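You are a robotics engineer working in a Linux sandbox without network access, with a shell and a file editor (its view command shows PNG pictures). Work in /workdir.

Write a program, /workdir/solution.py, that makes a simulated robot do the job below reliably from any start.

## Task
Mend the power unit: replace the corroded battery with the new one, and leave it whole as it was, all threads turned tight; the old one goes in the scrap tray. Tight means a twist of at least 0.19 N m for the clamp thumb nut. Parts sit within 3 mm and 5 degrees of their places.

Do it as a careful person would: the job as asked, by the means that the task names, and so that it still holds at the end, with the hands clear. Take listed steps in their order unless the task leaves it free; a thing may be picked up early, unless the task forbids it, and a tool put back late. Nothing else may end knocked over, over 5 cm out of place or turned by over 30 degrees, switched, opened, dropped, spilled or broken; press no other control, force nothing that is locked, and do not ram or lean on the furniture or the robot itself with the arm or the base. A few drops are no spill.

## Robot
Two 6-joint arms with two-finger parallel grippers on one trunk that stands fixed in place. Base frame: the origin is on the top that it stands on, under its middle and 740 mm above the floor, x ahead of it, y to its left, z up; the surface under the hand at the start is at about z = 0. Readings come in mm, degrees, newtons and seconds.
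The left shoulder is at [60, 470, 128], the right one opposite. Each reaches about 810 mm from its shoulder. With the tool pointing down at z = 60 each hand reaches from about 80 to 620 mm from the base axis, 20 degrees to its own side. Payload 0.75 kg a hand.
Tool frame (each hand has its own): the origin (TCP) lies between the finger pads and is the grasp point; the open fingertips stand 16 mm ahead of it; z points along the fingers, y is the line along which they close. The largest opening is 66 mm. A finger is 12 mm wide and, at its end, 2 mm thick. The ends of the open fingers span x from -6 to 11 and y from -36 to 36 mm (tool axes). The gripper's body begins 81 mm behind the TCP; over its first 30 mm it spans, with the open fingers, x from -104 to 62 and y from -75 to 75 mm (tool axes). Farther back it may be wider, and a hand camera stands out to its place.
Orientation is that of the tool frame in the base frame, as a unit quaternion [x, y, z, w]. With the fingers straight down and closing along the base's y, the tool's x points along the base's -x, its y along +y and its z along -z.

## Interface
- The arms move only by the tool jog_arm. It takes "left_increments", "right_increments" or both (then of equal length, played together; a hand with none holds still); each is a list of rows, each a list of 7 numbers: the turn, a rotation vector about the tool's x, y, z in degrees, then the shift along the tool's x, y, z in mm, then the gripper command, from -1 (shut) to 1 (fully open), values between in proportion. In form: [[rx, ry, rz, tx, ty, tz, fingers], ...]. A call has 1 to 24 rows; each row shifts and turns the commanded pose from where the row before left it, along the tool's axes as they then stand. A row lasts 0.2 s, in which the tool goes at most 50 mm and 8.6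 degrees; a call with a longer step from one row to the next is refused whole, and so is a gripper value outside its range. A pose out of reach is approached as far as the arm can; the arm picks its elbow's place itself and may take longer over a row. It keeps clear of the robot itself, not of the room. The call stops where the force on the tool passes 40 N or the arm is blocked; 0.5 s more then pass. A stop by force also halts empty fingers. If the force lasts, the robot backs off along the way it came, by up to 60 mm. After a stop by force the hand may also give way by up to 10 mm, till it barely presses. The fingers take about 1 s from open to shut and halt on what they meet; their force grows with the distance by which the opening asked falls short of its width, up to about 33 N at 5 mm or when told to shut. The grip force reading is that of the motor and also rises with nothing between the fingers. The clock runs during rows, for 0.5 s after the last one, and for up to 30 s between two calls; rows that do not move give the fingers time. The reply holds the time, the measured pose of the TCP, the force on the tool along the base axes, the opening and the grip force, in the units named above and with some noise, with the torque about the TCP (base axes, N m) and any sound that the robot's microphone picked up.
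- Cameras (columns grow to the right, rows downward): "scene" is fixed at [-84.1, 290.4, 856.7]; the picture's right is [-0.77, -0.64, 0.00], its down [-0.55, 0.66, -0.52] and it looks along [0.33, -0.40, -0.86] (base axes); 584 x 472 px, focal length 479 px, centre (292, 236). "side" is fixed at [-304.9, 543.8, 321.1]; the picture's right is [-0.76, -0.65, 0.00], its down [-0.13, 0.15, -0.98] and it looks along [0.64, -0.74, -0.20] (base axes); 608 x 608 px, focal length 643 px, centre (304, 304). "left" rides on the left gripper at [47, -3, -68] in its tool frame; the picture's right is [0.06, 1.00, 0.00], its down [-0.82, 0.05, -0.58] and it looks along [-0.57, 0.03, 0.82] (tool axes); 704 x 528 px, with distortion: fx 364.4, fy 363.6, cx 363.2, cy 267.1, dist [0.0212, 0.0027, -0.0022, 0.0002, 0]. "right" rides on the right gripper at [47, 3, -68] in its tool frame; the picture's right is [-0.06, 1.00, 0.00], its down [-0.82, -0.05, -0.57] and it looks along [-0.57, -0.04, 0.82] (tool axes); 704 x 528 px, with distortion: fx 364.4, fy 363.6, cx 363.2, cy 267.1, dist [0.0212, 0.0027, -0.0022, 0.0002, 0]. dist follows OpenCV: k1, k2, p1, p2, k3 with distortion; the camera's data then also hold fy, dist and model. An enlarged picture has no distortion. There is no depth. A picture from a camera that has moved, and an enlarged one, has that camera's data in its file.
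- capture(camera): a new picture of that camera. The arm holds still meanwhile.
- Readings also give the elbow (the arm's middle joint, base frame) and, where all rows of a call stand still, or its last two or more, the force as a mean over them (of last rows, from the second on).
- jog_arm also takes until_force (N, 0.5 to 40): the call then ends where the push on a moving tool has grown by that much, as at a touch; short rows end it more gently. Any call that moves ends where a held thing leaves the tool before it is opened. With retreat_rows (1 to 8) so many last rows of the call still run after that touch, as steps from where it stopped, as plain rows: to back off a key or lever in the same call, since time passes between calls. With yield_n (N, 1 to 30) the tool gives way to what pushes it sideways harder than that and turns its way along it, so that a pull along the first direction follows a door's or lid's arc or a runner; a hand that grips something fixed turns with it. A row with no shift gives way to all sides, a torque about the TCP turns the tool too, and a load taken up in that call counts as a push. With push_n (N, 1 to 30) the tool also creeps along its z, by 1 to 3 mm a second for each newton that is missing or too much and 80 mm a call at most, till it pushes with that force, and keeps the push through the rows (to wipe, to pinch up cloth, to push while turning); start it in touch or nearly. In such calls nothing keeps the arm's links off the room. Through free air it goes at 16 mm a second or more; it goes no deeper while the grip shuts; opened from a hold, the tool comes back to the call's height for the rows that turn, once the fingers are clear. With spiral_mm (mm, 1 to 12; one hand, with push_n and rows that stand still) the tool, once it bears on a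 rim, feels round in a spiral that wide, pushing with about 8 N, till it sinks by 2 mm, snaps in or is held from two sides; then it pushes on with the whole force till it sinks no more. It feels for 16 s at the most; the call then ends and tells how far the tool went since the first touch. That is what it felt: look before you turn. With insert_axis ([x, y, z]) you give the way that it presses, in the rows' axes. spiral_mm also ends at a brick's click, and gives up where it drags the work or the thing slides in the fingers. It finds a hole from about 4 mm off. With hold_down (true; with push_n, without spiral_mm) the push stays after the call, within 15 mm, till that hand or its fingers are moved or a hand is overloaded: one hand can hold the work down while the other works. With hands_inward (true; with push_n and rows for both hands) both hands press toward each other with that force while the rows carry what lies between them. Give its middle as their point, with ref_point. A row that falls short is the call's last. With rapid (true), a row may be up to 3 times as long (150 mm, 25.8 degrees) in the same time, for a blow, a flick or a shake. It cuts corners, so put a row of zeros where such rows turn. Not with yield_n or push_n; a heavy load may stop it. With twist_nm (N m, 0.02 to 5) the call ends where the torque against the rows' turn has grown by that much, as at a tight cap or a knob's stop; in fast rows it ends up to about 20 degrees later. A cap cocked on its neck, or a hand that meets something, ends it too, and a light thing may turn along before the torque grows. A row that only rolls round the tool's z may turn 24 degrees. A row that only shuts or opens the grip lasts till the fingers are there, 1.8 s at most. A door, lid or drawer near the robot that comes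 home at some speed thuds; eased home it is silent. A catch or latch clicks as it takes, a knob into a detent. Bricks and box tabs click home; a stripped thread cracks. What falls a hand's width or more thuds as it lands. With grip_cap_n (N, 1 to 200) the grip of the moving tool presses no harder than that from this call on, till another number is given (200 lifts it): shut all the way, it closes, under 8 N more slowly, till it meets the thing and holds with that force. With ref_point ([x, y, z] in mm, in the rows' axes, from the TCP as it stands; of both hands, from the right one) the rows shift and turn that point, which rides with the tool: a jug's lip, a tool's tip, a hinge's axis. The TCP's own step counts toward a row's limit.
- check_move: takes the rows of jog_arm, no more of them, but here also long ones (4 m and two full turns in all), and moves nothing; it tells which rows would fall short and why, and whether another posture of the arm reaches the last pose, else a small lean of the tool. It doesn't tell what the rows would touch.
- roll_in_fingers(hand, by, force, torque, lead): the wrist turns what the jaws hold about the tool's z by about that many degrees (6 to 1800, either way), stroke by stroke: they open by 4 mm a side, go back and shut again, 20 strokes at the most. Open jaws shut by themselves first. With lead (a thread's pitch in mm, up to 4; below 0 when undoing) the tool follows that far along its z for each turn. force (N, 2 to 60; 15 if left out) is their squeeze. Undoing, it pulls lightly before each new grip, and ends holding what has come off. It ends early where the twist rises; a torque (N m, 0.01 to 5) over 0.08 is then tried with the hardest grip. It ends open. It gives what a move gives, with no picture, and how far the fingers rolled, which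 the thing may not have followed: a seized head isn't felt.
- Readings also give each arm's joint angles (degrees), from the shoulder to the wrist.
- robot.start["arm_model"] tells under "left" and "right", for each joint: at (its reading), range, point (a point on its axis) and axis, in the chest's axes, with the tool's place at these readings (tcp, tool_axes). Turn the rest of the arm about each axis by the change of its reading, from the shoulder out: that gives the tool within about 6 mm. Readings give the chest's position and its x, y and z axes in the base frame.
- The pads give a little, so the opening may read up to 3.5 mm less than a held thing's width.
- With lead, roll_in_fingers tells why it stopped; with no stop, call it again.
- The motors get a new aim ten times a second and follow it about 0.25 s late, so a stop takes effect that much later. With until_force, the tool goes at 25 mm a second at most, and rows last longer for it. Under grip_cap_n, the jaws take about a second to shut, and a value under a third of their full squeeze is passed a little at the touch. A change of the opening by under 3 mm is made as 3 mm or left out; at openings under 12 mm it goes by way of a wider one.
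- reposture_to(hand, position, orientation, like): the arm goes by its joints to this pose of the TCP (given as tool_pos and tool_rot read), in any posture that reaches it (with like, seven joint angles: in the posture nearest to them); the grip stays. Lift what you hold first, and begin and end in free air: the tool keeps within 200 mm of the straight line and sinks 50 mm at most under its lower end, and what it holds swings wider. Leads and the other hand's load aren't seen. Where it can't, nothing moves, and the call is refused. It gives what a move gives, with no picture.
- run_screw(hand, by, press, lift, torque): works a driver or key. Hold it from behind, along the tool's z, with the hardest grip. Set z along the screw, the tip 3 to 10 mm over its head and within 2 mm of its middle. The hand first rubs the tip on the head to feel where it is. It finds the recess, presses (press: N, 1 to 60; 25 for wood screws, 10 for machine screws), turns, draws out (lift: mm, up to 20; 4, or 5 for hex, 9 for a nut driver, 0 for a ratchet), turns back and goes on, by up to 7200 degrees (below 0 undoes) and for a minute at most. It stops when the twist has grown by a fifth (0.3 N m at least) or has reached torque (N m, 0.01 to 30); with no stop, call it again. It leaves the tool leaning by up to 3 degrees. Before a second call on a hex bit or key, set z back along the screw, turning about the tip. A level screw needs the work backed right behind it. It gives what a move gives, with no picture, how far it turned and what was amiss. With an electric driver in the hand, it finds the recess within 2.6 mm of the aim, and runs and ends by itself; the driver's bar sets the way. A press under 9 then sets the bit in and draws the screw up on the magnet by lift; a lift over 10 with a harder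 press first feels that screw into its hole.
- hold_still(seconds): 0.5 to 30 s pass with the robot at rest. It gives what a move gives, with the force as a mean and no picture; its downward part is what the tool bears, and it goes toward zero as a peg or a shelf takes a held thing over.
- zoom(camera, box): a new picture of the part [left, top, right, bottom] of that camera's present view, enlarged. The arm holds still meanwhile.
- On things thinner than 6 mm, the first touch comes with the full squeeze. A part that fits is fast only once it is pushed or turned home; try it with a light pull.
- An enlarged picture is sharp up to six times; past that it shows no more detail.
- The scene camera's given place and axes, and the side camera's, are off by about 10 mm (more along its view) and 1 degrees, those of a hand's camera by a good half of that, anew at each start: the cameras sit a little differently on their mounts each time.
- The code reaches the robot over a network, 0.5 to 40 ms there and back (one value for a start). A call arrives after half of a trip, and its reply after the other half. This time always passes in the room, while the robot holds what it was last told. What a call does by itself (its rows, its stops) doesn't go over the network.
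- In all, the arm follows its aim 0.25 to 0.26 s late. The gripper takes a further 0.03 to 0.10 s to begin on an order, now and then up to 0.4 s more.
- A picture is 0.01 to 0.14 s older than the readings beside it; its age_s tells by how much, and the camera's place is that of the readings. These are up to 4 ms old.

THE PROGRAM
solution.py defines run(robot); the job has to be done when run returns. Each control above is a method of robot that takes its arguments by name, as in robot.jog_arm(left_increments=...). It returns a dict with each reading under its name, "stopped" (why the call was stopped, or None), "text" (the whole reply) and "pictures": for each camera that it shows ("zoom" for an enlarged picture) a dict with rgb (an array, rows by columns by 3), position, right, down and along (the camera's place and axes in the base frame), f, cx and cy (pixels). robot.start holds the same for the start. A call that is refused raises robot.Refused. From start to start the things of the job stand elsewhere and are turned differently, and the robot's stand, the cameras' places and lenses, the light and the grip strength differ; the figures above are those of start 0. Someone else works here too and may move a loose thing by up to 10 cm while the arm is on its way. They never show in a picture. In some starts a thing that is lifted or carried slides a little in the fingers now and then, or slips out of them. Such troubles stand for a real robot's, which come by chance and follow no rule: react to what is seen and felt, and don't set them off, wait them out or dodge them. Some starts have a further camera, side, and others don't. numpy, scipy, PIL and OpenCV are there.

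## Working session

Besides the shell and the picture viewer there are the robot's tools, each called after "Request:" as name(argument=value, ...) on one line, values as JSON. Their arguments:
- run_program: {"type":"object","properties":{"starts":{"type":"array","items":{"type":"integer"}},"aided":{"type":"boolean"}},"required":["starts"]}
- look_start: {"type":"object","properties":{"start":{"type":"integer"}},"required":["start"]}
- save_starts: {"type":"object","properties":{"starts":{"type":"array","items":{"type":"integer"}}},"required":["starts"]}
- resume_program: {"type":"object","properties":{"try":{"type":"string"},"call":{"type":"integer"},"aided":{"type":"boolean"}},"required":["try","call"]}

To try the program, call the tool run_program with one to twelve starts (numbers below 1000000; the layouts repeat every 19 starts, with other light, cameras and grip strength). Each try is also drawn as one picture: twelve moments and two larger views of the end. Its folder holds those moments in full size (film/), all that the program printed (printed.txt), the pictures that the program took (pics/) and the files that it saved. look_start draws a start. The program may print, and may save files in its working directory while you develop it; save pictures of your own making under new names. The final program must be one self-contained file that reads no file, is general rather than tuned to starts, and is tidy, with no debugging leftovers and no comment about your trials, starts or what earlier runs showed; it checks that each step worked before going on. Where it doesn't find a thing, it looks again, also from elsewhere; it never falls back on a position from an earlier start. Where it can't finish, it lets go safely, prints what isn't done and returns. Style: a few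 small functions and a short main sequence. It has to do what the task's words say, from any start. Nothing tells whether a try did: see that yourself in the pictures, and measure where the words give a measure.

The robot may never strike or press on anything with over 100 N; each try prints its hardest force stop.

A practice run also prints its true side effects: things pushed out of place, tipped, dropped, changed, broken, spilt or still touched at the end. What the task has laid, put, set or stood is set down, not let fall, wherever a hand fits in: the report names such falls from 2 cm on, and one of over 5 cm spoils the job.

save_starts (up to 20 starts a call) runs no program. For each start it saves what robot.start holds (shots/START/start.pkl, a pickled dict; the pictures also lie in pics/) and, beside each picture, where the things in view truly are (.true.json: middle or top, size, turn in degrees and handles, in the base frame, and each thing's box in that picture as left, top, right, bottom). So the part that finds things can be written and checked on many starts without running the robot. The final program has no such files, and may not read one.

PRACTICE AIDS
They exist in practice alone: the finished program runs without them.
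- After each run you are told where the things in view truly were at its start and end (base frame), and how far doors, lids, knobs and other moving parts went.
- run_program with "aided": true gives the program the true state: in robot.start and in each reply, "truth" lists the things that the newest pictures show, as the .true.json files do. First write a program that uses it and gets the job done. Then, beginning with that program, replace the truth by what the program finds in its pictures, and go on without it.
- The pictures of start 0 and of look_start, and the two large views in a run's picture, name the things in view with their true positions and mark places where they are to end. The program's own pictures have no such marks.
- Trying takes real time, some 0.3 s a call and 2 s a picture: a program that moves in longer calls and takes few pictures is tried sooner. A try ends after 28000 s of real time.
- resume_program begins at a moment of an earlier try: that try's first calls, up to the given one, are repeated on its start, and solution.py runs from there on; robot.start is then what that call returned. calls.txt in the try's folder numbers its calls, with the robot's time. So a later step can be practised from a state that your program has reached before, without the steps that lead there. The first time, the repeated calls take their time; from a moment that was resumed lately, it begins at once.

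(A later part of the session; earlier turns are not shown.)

Request:
run_program(starts=[0,1,2,3,4,5], aided=true)

```text
start 0: the program ran to its end; ended at 1052 s after 711 calls; force stops 0; side effects: none; picture: runs/057_start0/film.png
truly, at the start (base frame, mm): new battery middle [218.0, 176.0, 28.0], turned 94.0 degrees; battery clamp bar middle [213.0, -80.0, 64.0], turned -90.0 degrees; clamp thumb nut middle [213.0, -12.0, 75.0], turned -90.0 degrees; clamp thumb nut middle [213.0, -148.0, 75.0], turned -90.0 degrees; battery connector middle [242.0, -80.0, 72.0], turned -90.0 degrees; corroded battery middle [213.0, -80.0, 35.0], turned -90.0 degrees; scrap tray top [251.0, -340.0, 4.0], turned -90.0 degrees; lock power unit middle [241.0, -50.0, 39.0], turned -90.0 degrees; leaflet middle [501.0, -3.0, 133.0], turned -98.0 degrees; scrap tray middle [251.0, -340.0, 15.0], turned -90.0 degrees
truly, at the end (base frame, mm): new battery middle [212.0, -79.0, 34.0], turned -90.0 degrees; battery clamp bar middle [213.0, -81.0, 64.0], turned -91.0 degrees; clamp thumb nut middle [213.0, -12.0, 75.0], turned 70.0 degrees; clamp thumb nut middle [211.0, -148.0, 75.0], turned -28.0 degrees; battery connector middle [241.0, -80.0, 72.0], turned -91.0 degrees; corroded battery middle [251.0, -339.0, 32.0], turned -90.0 degrees; scrap tray top [251.0, -340.0, 4.0], turned -90.0 degrees; scrap tray middle [251.0, -340.0, 15.0], turned -90.0 degrees
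 -11.5  90.3] 22.9 0.24 [(88.0, 69.0), (-28.0, 69.0)] [([59.0, 69.0], 0)]
    tw #625 -116 [216.  -11.7  90.3] 22.9 0.28 [(82.0, 69.0), (-28.0, 69.0)] [([59.0, 69.0], 0)]
    tw #626 -110 [215.9 -11.8  90.3] 22.9 0.31 [(78.0, 69.0), (-28.0, 69.0)] [([59.0, 69.0], 0)]
    tw #627 -106 [216.1 -11.8  90.4] 22.9 0.35 [(75.0, 69.0), (-28.0, 69.0)] [([59.0, 69.0], 0)]
    tw #628 -102 [216.3 -11.9  90.4] 22.9 0.43 [(73.0, 69.0), (-28.0, 69.0)] [([59.0, 69.0], 0)]
    tw #629 -103 [216.5 -11.8  90.4] 22.9 0.14 [(73.0, 69.0), (-28.0, 69.0)] [([59.0, 69.0], 0)]
== T2 call 631 t 948.2 cpu 30
  L069 #634 power uni q0.91 d [ 0.7 -0.1 -0.3  0.   0.1 -0. ] at [216.  -79.6  -0.4   0.    0.1   0.5] [240 -50  39]y-91t0
  L070 #638 power uni q0.92 d [-0.2 -0.   0.3 -0.1 -0.1  0. ] at [215.8 -79.6  -0.2  -0.   -0.    0.5] [240 -50  39]y-91t0
    tw #647 -150 [ 216.6 -147.4   89.2] 23.3 0.49 [(73.0, 69.0), (-28.0, 69.0)] [([59.0, 69.0], 0)]
    tw #648 -152 [ 216.6 -147.4   89.2] 23.3 0.12 [(73.0, 69.0), (-28.0, 69.0)] [([59.0, 69.0], 0)]
== T3 call 650 t 972.5 cpu 31
  L071 #653 power uni q0.79 d [-0.6 -0.1  0.3 -0.   0.1 -0.1] at [215.2 -79.7   0.2  -0.    0.1   0.4] [240 -50  39]y-91t0
  L072 #658 power uni q0.86 d [-0.3  0.2 -0.4  0.1 -0.   0.2] at [214.9 -79.5  -0.2   0.    0.    0.5] [240 -50  39]y-91t0
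    tw #669 -136 [214.1 -12.1  90.4] 22.9 0.49 [(70.0, 69.0), (-28.0, 69.0)] [([59.0, 69.0], 0)]
== CONN call 672 t 1001.9 cpu 32
  L073 #676 connector q0.95 d [ 1.   0.5 -0.1 -0.6 -0.1 -0.1] at [ 130.6 -180.2   -0.1   -0.6   -0.1    1. ] [ 124 -179   13]y-90t0
  L074 #682 connector q0.96 d [-0.6 -0.4  0.4  0.3  0.1  0.1] at [ 130.  -180.6    0.3   -0.3   -0.     1.1] [ 124 -179   13]y-90t0
   closed right 12.9 [   0.4   -0.    30.2  127.3 -127.3   -0. ]
  L075 #688 connector q0.87 d [-0.3  0.1 -0.3  0.1  0.  -0.4] at [ 131.3 -178.2   16.1    0.1   -0.3    0.5] [ 125 -177   29]y-90t0
  L076 #692 connector q0.72 d [ 0.1 -0.2  0.7 -0.5 -0.1  0.1] at [245.3 -79.3  92.9  -0.5  -0.1   0.7] [242 -80 105]y-90t0
  L077 #692 power uni q0.87 d [ 0.7  0.1 -0.1  0.2 -0.  -0.1] at [215.6 -79.4  -0.3   0.2   0.    0.5] [240 -50  39]y-91t0
  L078 #695 power uni q0.91 d [-0.2 -0.2 -0.2 -0.1 -0.1 -0. ] at [215.4 -79.6  -0.5   0.1  -0.    0.4] [240 -50  39]y-91t0
dipped False [ 0.3  0.1  2.2 -0.4  0.2  0.2]
    #707 jog_arm  ['heard: snap']
   lower [ 0.   0.2  0.8  0.5 -0.2  0.2] F [-3.1, -8.0, 25.9]
seated [ 0.2  0.4  0.8  0.5 -0.2  0.2]
== rest call 710 t 1047.6 cpu 33
== end call 711

start 1: the program ran to its end; ended at 594 s after 369 calls; force stops 0; side effects: pu new is still touched; pu new does not stay where it was left; picture: runs/057_start1/film.png
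truly, at the start (base frame, mm): new battery middle [435.0, 88.0, 28.0], turned 110.0 degrees; battery clamp bar middle [263.0, -80.0, 64.0], turned -90.0 degrees; clamp thumb nut middle [263.0, -12.0, 75.0], turned -90.0 degrees; clamp thumb nut middle [263.0, -148.0, 75.0], turned -90.0 degrees; battery connector middle [292.0, -80.0, 72.0], turned -90.0 degrees; corroded battery middle [263.0, -80.0, 35.0], turned -90.0 degrees; scrap tray top [301.0, -340.0, 4.0], turned -90.0 degrees; lock power unit middle [291.0, -50.0, 39.0], turned -90.0 degrees; scrap tray middle [301.0, -340.0, 15.0], turned -90.0 degrees; leaflet middle [643.0, -8.0, 133.0], turned -89.0 degrees
truly, at the end (base frame, mm): new battery middle [211.0, -4.0, 41.0], turned -89.0 degrees; battery clamp bar middle [112.0, -156.0, 5.0], turned 0.0 degrees; clamp thumb nut middle [124.0, -62.0, 6.0], turned 147.0 degrees; clamp thumb nut middle [206.0, -215.0, 6.0], turned -125.0 degrees; battery connector middle [175.0, -85.0, 13.0], turned -89.0 degrees; corroded battery middle [302.0, -338.0, 32.0], turned 91.0 degrees; scrap tray top [301.0, -340.0, 4.0], turned -90.0 degrees; lock power unit middle [291.0, -50.0, 39.0], turned -90.0 degrees; scrap tray middle [301.0, -340.0, 15.0], turned -90.0 degrees; leaflet middle [643.0, -8.0, 133.0], turned -89.0 degrees
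27.3 -127.3   -0. ]
  L033 #291 clamp bar q0.88 d [ 0.3 -1.   0.5 -0.4 -0.1 -0.1] at [267.5 -85.6  90.5   0.1  -0.3  -1. ] [263 -80  96]y-90t0
  L034 #296 clamp bar q0.84 d [ 0.  -1.5  0.6  0.3 -0.   0.1] at [ 123.3 -160.7   10.4   -0.1    0.4   89. ] [ 116 -155   16]y1t0
   lower [ 0.4 -1.1 -0.6  0.  -0.1 -0.1] F [-0.7, -1.5, 13.8]
== old call 305 t 496.6 cpu 19
  L035 #309 power uni q0.88 d [-0.  -0.5 -0.1  0.  -0.1 -0.1] at [268.3 -85.6  -0.    0.2  -0.3  -1.4] [291 -50  39]y-90t0
  L036 #315 power uni q0.78 d [ 0.1  0.1  0.  -0.1  0.2  0. ] at [268.3 -85.4   0.    0.1  -0.1  -1.4] [291 -50  39]y-90t0
   closed right 42.6 [   0.1   -0.    48.4  127.3 -127.3   -0. ]
  L037 #322 old batte q0.51 d [ 0.3 -0.9 -0.4 -0.   0.  -0.1] at [266.3 -88.7  20.6  -1.4   0.4  -1.7] [261 -82  49]y-90t2
  L038 #327 old batte q0.54 d [ 0.2 -0.3  0.3 -0.3 -0.2  0. ] at [ 302.4 -340.6   15.6    1.2   -0.   179. ] [ 301 -336   42]y91t1
   lower [ 1.3 -0.1  1.8 -0.  -0.4  0.1] F [1.9, -0.8, 12.1]
== NEW call 335 t 545.0 cpu 21
  L039 #340 new batte q0.74 d [ 4.7 -1.2 -2.  -0.2 -1.1  0.4] at [195.2  48.2  -2.   -0.2  -1.1  -1.1] [187  53  28]y-90t0
   settle right 13 [ 0.1  0.2  0.3 -0.   0.  -0.1] [ 0.   0.8 -0.5 -0.8  0.3 -0. ] [0.1 0.8 0.4 0.2 0.3 0.3]
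  L040 #355 new batte q0.82 d [ 0.2 -0.3  0.1 -0.3 -0.1 -0.4] at [195.4  47.9  -1.8  -0.5  -1.2  -1.5] [187  53  28]y-90t0
   settle right 8 [ 0.   0.3 -0.9  0.1 -0.   0.1] [ 0.   0.6  0.3 -0.8  0.1 -0. ] [0.1 0.9 0.3 0.2 0.2 0.3]
   closed right 42.6 [  -0.4    0.    47.7  127.3 -127.3   -0. ]
  L041 #367 new batte q0.80 d [ 1.  -0.1 -0.3  0.2 -0.7 -0.2] at [194.6  45.7   5.8  -1.3  -1.7  -1.6] [186  51  35]y-90t1
    #369 jog_arm  ['stops so far: 1', 'stopped in row 4 (right hand): the arm was blocked; the commanded pose is now the measured one']
trouble: stopped in row 4 (right hand): the arm was blocked; the commanded pose is now the measured one
TROUBLE stopped in row 4 (right hand): the arm was blocked; the commanded pose is now the measured one call 369
  File "solution.py", line 937, in persist
    return step()
  File "solution.py", line 953, in <lambda>
    ("NEW", lambda: put_in(bench, bench.new)), ("BAR", lambda: put_in(bench, bench.bar)),
                    ~~~~~~^^^^^^^^^^^^^^^^^^
  File "solution.py", line 917, in put_in
    line_up(bench, arm, part)
    ~~~~~~~^^^^^^^^^^^^^^^^^^
  File "solution.py", line 889, in line_up
    arm.travel(raised(entry(), 25))
    ~~~~~~~~~~^^^^^^^^^^^^^^^^^^^^^

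== end call 369

start 2: the program ran to its end; ended at 84 s after 38 calls; force stops 0; side effects: none; picture: runs/057_start2/film.png
truly, at the start (base frame, mm): new battery middle [262.0, 190.0, 28.0], turned 36.0 degrees; battery clamp bar middle [213.0, -80.0, 64.0], turned -90.0 degrees; clamp thumb nut middle [213.0, -12.0, 75.0], turned -90.0 degrees; clamp thumb nut middle [213.0, -148.0, 75.0], turned -90.0 degrees; battery connector middle [242.0, -80.0, 72.0], turned -90.0 degrees; corroded battery middle [213.0, -80.0, 35.0], turned -90.0 degrees; scrap tray top [251.0, -340.0, 4.0], turned -90.0 degrees; lock power unit middle [241.0, -50.0, 39.0], turned -90.0 degrees; leaflet middle [567.0, 17.0, 133.0], turned -85.0 degrees; scrap tray middle [251.0, -340.0, 15.0], turned -90.0 degrees; product box middle [646.0, -570.0, 30.0], turned -93.0 degrees
truly, at the end (base frame, mm): new battery middle [262.0, 190.0, 28.0], turned 36.0 degrees; battery clamp bar middle [213.0, -80.0, 64.0], turned -90.0 degrees; clamp thumb nut middle [213.0, -12.0, 75.0], turned -90.0 degrees; clamp thumb nut middle [213.0, -148.0, 75.0], turned -90.0 degrees; battery connector middle [242.0, -80.0, 72.0], turned -90.0 degrees; corroded battery middle [213.0, -80.0, 35.0], turned -90.0 degrees; scrap tray top [251.0, -340.0, 4.0], turned -90.0 degrees; scrap tray middle [251.0, -340.0, 15.0], turned -90.0 degrees; lock power unit middle [241.0, -50.0, 39.0], turned -90.0 degrees; leaflet middle [567.0, 17.0, 133.0], turned -85.0 degrees; product box middle [646.0, -570.0, 30.0], turned -93.0 degrees
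.4 -0.7 -0.4 -0.4 -0. ] at [201.  -80.2  -0.7  -0.4  -0.4   0.3] [241 -50  39]y-90t0
  L005 #13 power uni q0.89 d [-0.2 -0.3 -0.2 -0.1  0.  -0. ] at [200.2 -78.9  -0.2  -0.1   0.    0.3] [241 -50  39]y-90t0
  L006 #15 power uni q0.86 d [ 0.8  0.  -0.3  0.3 -0.3  0. ] at [201.5 -77.9  -0.3   0.3  -0.3   0.3] [241 -50  39]y-90t0
  L007 #17 power uni q0.65 d [ 0.4 -0.2  0.   0.  -0.3  0.1] at [200.9 -79.1   0.    0.   -0.3   0.1] [241 -50  39]y-90t0
   spot [200.5 -79.1] [207.5 -92.1   3. ] 0.85
  L008 #21 power uni q0.86 d [-0.4  0.  -8.  -2.   1.8 -2.4] at [207.  -92.1  -8.   -2.    1.7   0.6] [241 -50  39]y-90t0
  L009 #23 power uni q0.87 d [-3.2  5.8 -0.7  0.7  0.3  0.2] at [197.5 -72.5  -0.7   0.7   0.3   0.2] [241 -50  39]y-90t0
  L010 #25 power uni q0.79 d [-0.3 -2.9  0.2  0.1  0.1 -0.1] at [200.1 -81.6   0.2   0.1   0.1   0. ] [241 -50  39]y-90t0
  L011 #27 power uni q0.81 d [-1.7 -1.5  0.  -0.3 -0.2 -0.1] at [199.2 -79.    0.   -0.3  -0.2  -0.2] [241 -50  39]y-90t0
  L012 #29 power uni q0.59 d [-0.4  0.3 -0.1 -0.1 -0.8 -0.3] at [198.9 -76.2  -0.1  -0.1  -0.8  -0.2] [241 -50  39]y-90t0
   cal right [ 0.4  0.3 -0.6  1.1  3.2 -1.2] [ 0.3  0.9 -0.1  0.3  0.  -0. ] res [0.6 0.2 0.4 0.2 0.3 0.2]
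   cal left [ 1.7 -1.4  0.7 -2.5  1.9  0.6] [ 4.6  1.5 -0.7 -0.3  0.3 -0. ] res [1.3 0.6 0.5 0.3 0.3]
   spot [280   0] [ 263. -341.  171.] 0.58
   spot [ 263. -341.] [ 239. -337.  180.] 0.96
  L013 #34 scrap tra q0.99 d [-2.3 -0.9  0.4  0.2  0.1 -0.1] at [ 241.3 -336.1    0.4   -0.1    0.3  179.9] [ 251 -340   15]y-90t0
   spot [280   0] [270. 193. 129.] 0.74
   spot [270. 193.] [245. 193. 126.] 0.79
  L014 #38 new batte q0.76 d [ 0.  -2.2 -1.2  0.1 -0.2  0.3] at [246.7 194.3  -1.2   0.2  -0.1 126.3] [262 190  28]y36t0
== fetch call 38 t 83.6 cpu 14
trouble: there is no room for the new battery
TROUBLE there is no room for the new battery call 38
  File "solution.py", line 937, in persist
    return step()
  File "solution.py", line 948, in <lambda>
    return [("survey", bench.survey), ("fetch", lambda: fetch(bench, bench.new)),
                                                        ~~~~~^^^^^^^^^^^^^^^^^^
  File "solution.py", line 860, in fetch
    place = bench.free_place(part, bench.arms)
  File "solution.py", line 1044, in fp
    t = time.process_time(); T = _fp(s, thing, arms); print('   place', thing.name, gap(s.unit.pose, T)[[0, 1, 5]], round(time.process_time() - t, 1), 's'); return T
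                                 ~~~^^^^^^^^^^^^^^^^

== end call 38

start 3: the program ran to its end; ended at 535 s after 343 calls; force stops 0; side effects: pu new is still touched; picture: runs/057_start3/film.png
truly, at the start (base frame, mm): new battery middle [385.0, 121.0, 28.0], turned -28.0 degrees; battery clamp bar middle [263.0, -130.0, 64.0], turned -90.0 degrees; clamp thumb nut middle [263.0, -62.0, 75.0], turned -90.0 degrees; clamp thumb nut middle [263.0, -198.0, 75.0], turned -90.0 degrees; battery connector middle [292.0, -130.0, 72.0], turned -90.0 degrees; corroded battery middle [263.0, -130.0, 35.0], turned -90.0 degrees; scrap tray top [301.0, -390.0, 4.0], turned -90.0 degrees; lock power unit middle [291.0, -100.0, 39.0], turned -90.0 degrees; leaflet middle [586.0, -113.0, 133.0], turned -100.0 degrees; scrap tray middle [301.0, -390.0, 15.0], turned -90.0 degrees
truly, at the end (base frame, mm): new battery middle [194.0, 7.0, 35.0], turned -89.0 degrees; battery clamp bar middle [134.0, -199.0, 5.0], turned -90.0 degrees; clamp thumb nut middle [173.0, -48.0, 6.0], turned -95.0 degrees; clamp thumb nut middle [212.0, -259.0, 6.0], turned -86.0 degrees; battery connector middle [172.0, -130.0, 13.0], turned -90.0 degrees; corroded battery middle [305.0, -389.0, 32.0], turned -90.0 degrees; lock power unit middle [291.0, -100.0, 39.0], turned -90.0 degrees; leaflet middle [586.0, -113.0, 133.0], turned -100.0 degrees; scrap tray middle [301.0, -390.0, 15.0], turned -90.0 degrees
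y-90t0
  L032 #275 power uni q0.86 d [ 0.4 -0.1  0.6  0.   0.2  0.1] at [ 271.5 -131.4    0.     0.2    0.1   -0.2] [ 291 -100   39]y-90t0
   closed right 16.8 [   0.3   -0.    18.7  127.3 -127.3   -0. ]
  L033 #283 clamp bar q0.91 d [-0.2 -0.6  0.2 -0.6 -0.1 -0. ] at [ 269.1 -133.7   85.3   -0.     0.    -0.2] [ 261 -132   90]y-90t0
  L034 #287 clamp bar q0.93 d [-0.   0.4  0.3 -0.4 -0.  -0. ] at [ 140.  -197.    17.    -0.6   -0.1   -0.4] [ 132 -197   22]y-90t0
   lower [ 1.3  0.3  0.5  0.  -0.  -0.4] F [-1.7, -2.0, 16.0]
== old call 294 t 469.2 cpu 19
  L035 #298 power uni q0.90 d [-0.2  0.5 -0.2  0.  -0.2 -0.1] at [ 271.3 -130.9   -0.2    0.2   -0.1   -0.3] [ 291 -100   39]y-90t0
  L036 #303 power uni q0.75 d [-0.1  0.2  0.2 -0.1  0.1 -0. ] at [ 271.2 -130.7   -0.     0.1   -0.    -0.3] [ 291 -100   39]y-90t0
   closed right 42.8 [  -0.6    0.    48.2  127.3 -127.3   -0. ]
  L037 #310 old batte q0.70 d [ 0.4 -1.1 -0.2  0.  -0.7  0.2] at [ 265.5 -138.    21.1   -1.7    1.2   -0.7] [ 258 -136   49]y-90t2
  L038 #314 old batte q0.69 d [ 0.6 -0.1  0.  -0.1 -0.8  0.1] at [ 307.9 -389.    14.6    0.3   -0.    -0.5] [ 302 -388   43]y-90t1
   lower [1.  0.2 0.7 0.2 0.1 0. ] F [-3.8, 0.9, 13.9]
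== NEW call 321 t 505.7 cpu 21
  L039 #325 new batte q0.65 d [ 1.  -0.4  0.  -0.1 -0.   0. ] at [191.9  58.7   0.   -0.1  -0.    0.3] [182  59  28]y-89t0
  L040 #332 new batte q0.82 d [ 0.6  0.4  0.1  0.2 -0.2  0. ] at [192.5  59.1   0.1   0.2  -0.3   0.3] [182  59  28]y-89t0
   closed right 42.8 [   0.1   -0.    47.   127.3 -127.3   -0. ]
  L041 #341 new batte q0.65 d [ 0.2 -1.   0.5 -0.2 -0.4  0.2] at [190.4  58.3   8.1  -0.7  -0.4   0.4] [180  58  35]y-89t1
    #343 jog_arm  ['stops so far: 1', 'stopped in row 4 (right hand): the arm was blocked; the commanded pose is now the measured one']
trouble: stopped in row 4 (right hand): the arm was blocked; the commanded pose is now the measured one
TROUBLE stopped in row 4 (right hand): the arm was blocked; the commanded pose is now the measured one call 343
  File "solution.py", line 937, in persist
    return step()
  File "solution.py", line 953, in <lambda>
    ("NEW", lambda: put_in(bench, bench.new)), ("BAR", lambda: put_in(bench, bench.bar)),
                    ~~~~~~^^^^^^^^^^^^^^^^^^
  File "solution.py", line 917, in put_in
    line_up(bench, arm, part)
    ~~~~~~~^^^^^^^^^^^^^^^^^^
  File "solution.py", line 889, in line_up
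    arm.travel(raised(entry(), 25))
    ~~~~~~~~~~^^^^^^^^^^^^^^^^^^^^^

== end call 343

start 4: the program ran to its end; ended at 591 s after 375 calls; force stops 0; side effects: pu new is still touched; picture: runs/057_start4/film.png
truly, at the start (base frame, mm): new battery middle [397.0, 210.0, 28.0], turned -33.0 degrees; battery clamp bar middle [263.0, -30.0, 64.0], turned -90.0 degrees; clamp thumb nut middle [263.0, 38.0, 75.0], turned -90.0 degrees; clamp thumb nut middle [263.0, -98.0, 75.0], turned -90.0 degrees; battery connector middle [292.0, -30.0, 72.0], turned -90.0 degrees; corroded battery middle [263.0, -30.0, 35.0], turned -90.0 degrees; scrap tray top [301.0, -290.0, 4.0], turned -90.0 degrees; lock power unit middle [291.0, 0.0, 39.0], turned -90.0 degrees; scrap tray middle [301.0, -290.0, 15.0], turned -90.0 degrees; leaflet middle [597.0, -112.0, 133.0], turned -94.0 degrees
truly, at the end (base frame, mm): new battery middle [203.0, 23.0, 41.0], turned -89.0 degrees; battery clamp bar middle [118.0, -105.0, 5.0], turned -90.0 degrees; clamp thumb nut middle [262.0, 158.0, 6.0], turned -159.0 degrees; clamp thumb nut middle [211.0, -158.0, 6.0], turned -105.0 degrees; battery connector middle [169.0, -36.0, 13.0], turned -89.0 degrees; corroded battery middle [301.0, -288.0, 32.0], turned 90.0 degrees; scrap tray top [301.0, -290.0, 4.0], turned -90.0 degrees; lock power unit middle [291.0, 0.0, 39.0], turned -90.0 degrees; scrap tray middle [301.0, -290.0, 15.0], turned -90.0 degrees; leaflet middle [597.0, -112.0, 133.0], turned -94.0 degrees
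    0.1  -0.3  -0.3] [291   0  39]y-90t0
  L036 #305 power uni q0.79 d [ 0.3 -0.2 -0.3 -0.  -0.   0. ] at [262.1 -31.8  -0.3   0.1  -0.3  -0.3] [291   0  39]y-90t0
   closed right 42.6 [  -0.4    0.    47.3  127.3 -127.3   -0. ]
  L037 #311 old batte q0.57 d [-0.1 -0.9 -0.5  0.  -0.1 -0.7] at [260.3 -34.5  17.4  -1.    0.3  -0.3] [262 -32  46]y-90t1
  L038 #316 old batte q0.53 d [ 0.3 -0.1  0.2 -0.1 -0.4  0.1] at [ 301.7 -289.2   17.4    1.4   -0.2  179.2] [ 301 -287   44]y90t0
   lower [ 0.9 -0.4  0.3  0.1 -0.1 -0.1] F [-1.6, -1.6, 17.4]
== NEW call 325 t 522.6 cpu 21
   place new battery [-92.1 101.8   0. ] 0.0 s
  L039 #330 new batte q0.55 d [ 1.3 -0.9 -1.4 -0.1 -0.3 -0.2] at [173.5  68.6  -1.4  -0.1  -0.3   0. ] [175  71  28]y-90t0
  L040 #335 new batte q0.63 d [ 0.3  0.7  0.5  0.2  0.  -0. ] at [173.8  69.3  -1.    0.1  -0.3  -0. ] [175  71  28]y-90t0
   closed left 42.6 [   0.3    0.    46.9 -127.3 -127.3    0. ]
  L041 #341 new batte q0.56 d [-0.3  0.7  0.2 -0.2 -1.1  0.2] at [178.3  70.5   5.5   0.8  -1.3   0.1] [179  72  34]y-90t1
  L042 #343 new batte q0.64 d [ 0.3  0.1  0.   0.1 -0.4 -0. ] at [171.4  73.7   8.    1.3  -0.1  -0.4] [172  75  36]y-90t2
   lower [ 1.8 -0.8 -0.2 -0.4  0.   0.4] F [-1.8, 0.8, 11.3]
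  L043 #359 new batte q0.71 d [ 2.2 -1.7 -2.3 -0.4 -0.7 -0.2] at [174.   67.2  -2.3  -0.4  -0.7  -0.1] [175  70  28]y-90t0
  L044 #365 new batte q0.78 d [ 0.   0.1 -0.1  0.2 -0.  -0. ] at [174.   67.3  -2.4  -0.2  -0.7  -0.1] [175  70  28]y-90t0
   closed right 42.6 [   0.4   -0.    50.   127.3 -127.3   -0. ]
  L045 #373 new batte q0.70 d [-0.2 -0.4 -0.1  0.  -0.  -0.1] at [172.5  63.8   5.8  -1.1  -0.5  -0.2] [174  67  36]y-90t1
    #375 jog_arm  ['stops so far: 1', 'stopped in row 4 (right hand): the arm was blocked; the commanded pose is now the measured one']
trouble: stopped in row 4 (right hand): the arm was blocked; the commanded pose is now the measured one
TROUBLE stopped in row 4 (right hand): the arm was blocked; the commanded pose is now the measured one call 375
  File "solution.py", line 937, in persist
    return step()
  File "solution.py", line 953, in <lambda>
    ("NEW", lambda: put_in(bench, bench.new)), ("BAR", lambda: put_in(bench, bench.bar)),
                    ~~~~~~^^^^^^^^^^^^^^^^^^
  File "solution.py", line 917, in put_in
    line_up(bench, arm, part)
    ~~~~~~~^^^^^^^^^^^^^^^^^^
  File "solution.py", line 889, in line_up
    arm.travel(raised(entry(), 25))
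    ~~~~~~~~~~^^^^^^^^^^^^^^^^^^^^^

== end call 375

start 5: the program ran to its end; ended at 1042 s after 682 calls; force stops 0; side effects: none; picture: runs/057_start5/film.png
truly, at the start (base frame, mm): new battery middle [202.0, 155.0, 28.0], turned -169.0 degrees; battery clamp bar middle [213.0, -80.0, 64.0], turned -90.0 degrees; clamp thumb nut middle [213.0, -12.0, 75.0], turned -90.0 degrees; clamp thumb nut middle [213.0, -148.0, 75.0], turned -90.0 degrees; battery connector middle [242.0, -80.0, 72.0], turned -90.0 degrees; corroded battery middle [213.0, -80.0, 35.0], turned -90.0 degrees; scrap tray top [251.0, -340.0, 4.0], turned -90.0 degrees; lock power unit middle [241.0, -50.0, 39.0], turned -90.0 degrees; leaflet middle [593.0, 23.0, 133.0], turned -84.0 degrees; scrap tray middle [251.0, -340.0, 15.0], turned -90.0 degrees
truly, at the end (base frame, mm): new battery middle [208.0, -79.0, 34.0], turned -92.0 degrees; battery clamp bar middle [202.0, -79.0, 64.0], turned -87.0 degrees; clamp thumb nut middle [210.0, -12.0, 75.0], turned 121.0 degrees; clamp thumb nut middle [205.0, -148.0, 75.0], turned 8.0 degrees; battery connector middle [123.0, -175.0, 13.0], turned -88.0 degrees; corroded battery middle [252.0, -343.0, 32.0], turned 90.0 degrees; scrap tray top [251.0, -340.0, 4.0], turned -90.0 degrees; lock power unit middle [237.0, -51.0, 39.0], turned -92.0 degrees; scrap tray middle [251.0, -340.0, 15.0], turned -90.0 degrees; leaflet middle [593.0, 23.0, 133.0], turned -84.0 degrees; terminal block middle [586.0, 530.0, 8.0], turned -83.0 degrees
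211.2 -12.3  88.7] 22.7 0.14 [(-173.0, 69.0), (10.0, 69.0)] [([59.0, 69.0], 0)]
    tw #647 114 [211.2 -12.3  88.7] 22.7 0.16 [(176.0, 69.0), (10.0, 69.0)] [([59.0, 69.0], 0)]
    tw #648 124 [211.3 -12.2  88.7] 22.7 0.13 [(165.0, 69.0), (10.0, 69.0)] [([59.0, 69.0], 0)]
    tw #649 136 [211.4 -12.2  88.7] 22.7 0.16 [(154.0, 69.0), (10.0, 69.0)] [([59.0, 69.0], 0)]
    tw #650 146 [211.5 -12.2  88.7] 22.7 0.22 [(144.0, 69.0), (10.0, 69.0)] [([59.0, 69.0], 0)]
    tw #651 154 [211.5 -12.2  88.6] 22.7 0.21 [(137.0, 69.0), (10.0, 69.0)] [([59.0, 69.0], 0)]
    tw #652 163 [211.6 -12.3  88.6] 22.7 0.3 [(130.0, 69.0), (10.0, 69.0)] [([59.0, 69.0], 0)]
    tw #657 -150 [211.6 -12.9  89.4] 22.9 0.48 [(123.0, 69.0), (10.0, 69.0)] [([59.0, 69.0], 0)]
== T2 call 660 t 1015.8 cpu 30
  L070 #663 power uni q0.85 d [ 0.6  0.3  0.3  0.1  0.  -0.1] at [212.2 -80.4   0.1   0.2  -0.1  -0.4] [240 -49  39]y-91t0
  L071 #667 power uni q0.90 d [-0.2  0.2  0.1 -0.1 -0.1  0. ] at [212.  -80.2   0.2   0.1  -0.1  -0.4] [240 -49  39]y-91t0
    tw #675 -150 [ 212.4 -147.2   90.7] 22.9 0.4 [(122.0, 69.0), (10.0, 69.0)] [([59.0, 69.0], 0)]
    tw #676 -146 [ 213.  -147.    90.6] 23.2 0.38 [(122.0, 69.0), (9.0, 69.0)] [([59.0, 69.0], 0)]
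    tw #677 -142 [ 213.7 -146.9   90.9] 23.4 0.39 [(122.0, 69.0), (9.0, 69.0)] [([59.0, 69.0], 0)]
    tw #678 -138 [ 214.4 -146.7   90.8] 23.0 0.17 [(122.0, 69.0), (9.0, 69.0)] [([59.0, 69.0], 0)]
    tw #679 -128 [ 216.5 -146.9   91.3] 22.1 0.28 [(122.0, 69.0), (9.0, 69.0)] [([59.0, 69.0], 0)]
    tw #680 -122 [ 217.2 -146.9   91.1] 21.9 0.29 [(122.0, 69.0), (9.0, 69.0)] [([59.0, 69.0], 0)]
    #682 jog_arm  ['stopped in row 1 (right hand): the held thing left the tool; the commanded pose is now the measured one']
trouble: stopped in row 1 (right hand): the held thing left the tool; the commanded pose is now the measured one
TROUBLE stopped in row 1 (right hand): the held thing left the tool; the commanded pose is now the measured one call 682
  File "solution.py", line 937, in persist
    return step()
  File "solution.py", line 956, in <lambda>
    ("T2", lambda: tighten(bench, bench.nuts[0], TIGHT)), ("T3", lambda: tighten(bench, bench.nuts[1], TIGHT)),
                   ~~~~~~~^^^^^^^^^^^^^^^^^^^^^^^^^^^^^
  File "solution.py", line 833, in tighten
    arm.twist(angle)
    ~~~~~~~~~^^^^^^^
  File "solution.py", line 1034, in twist
    a = s.sense * s.aim[5]; _twist(s, angle, **k)
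                            ~~~~~~^^^^^^^^^^^^^^^

== end call 682
```

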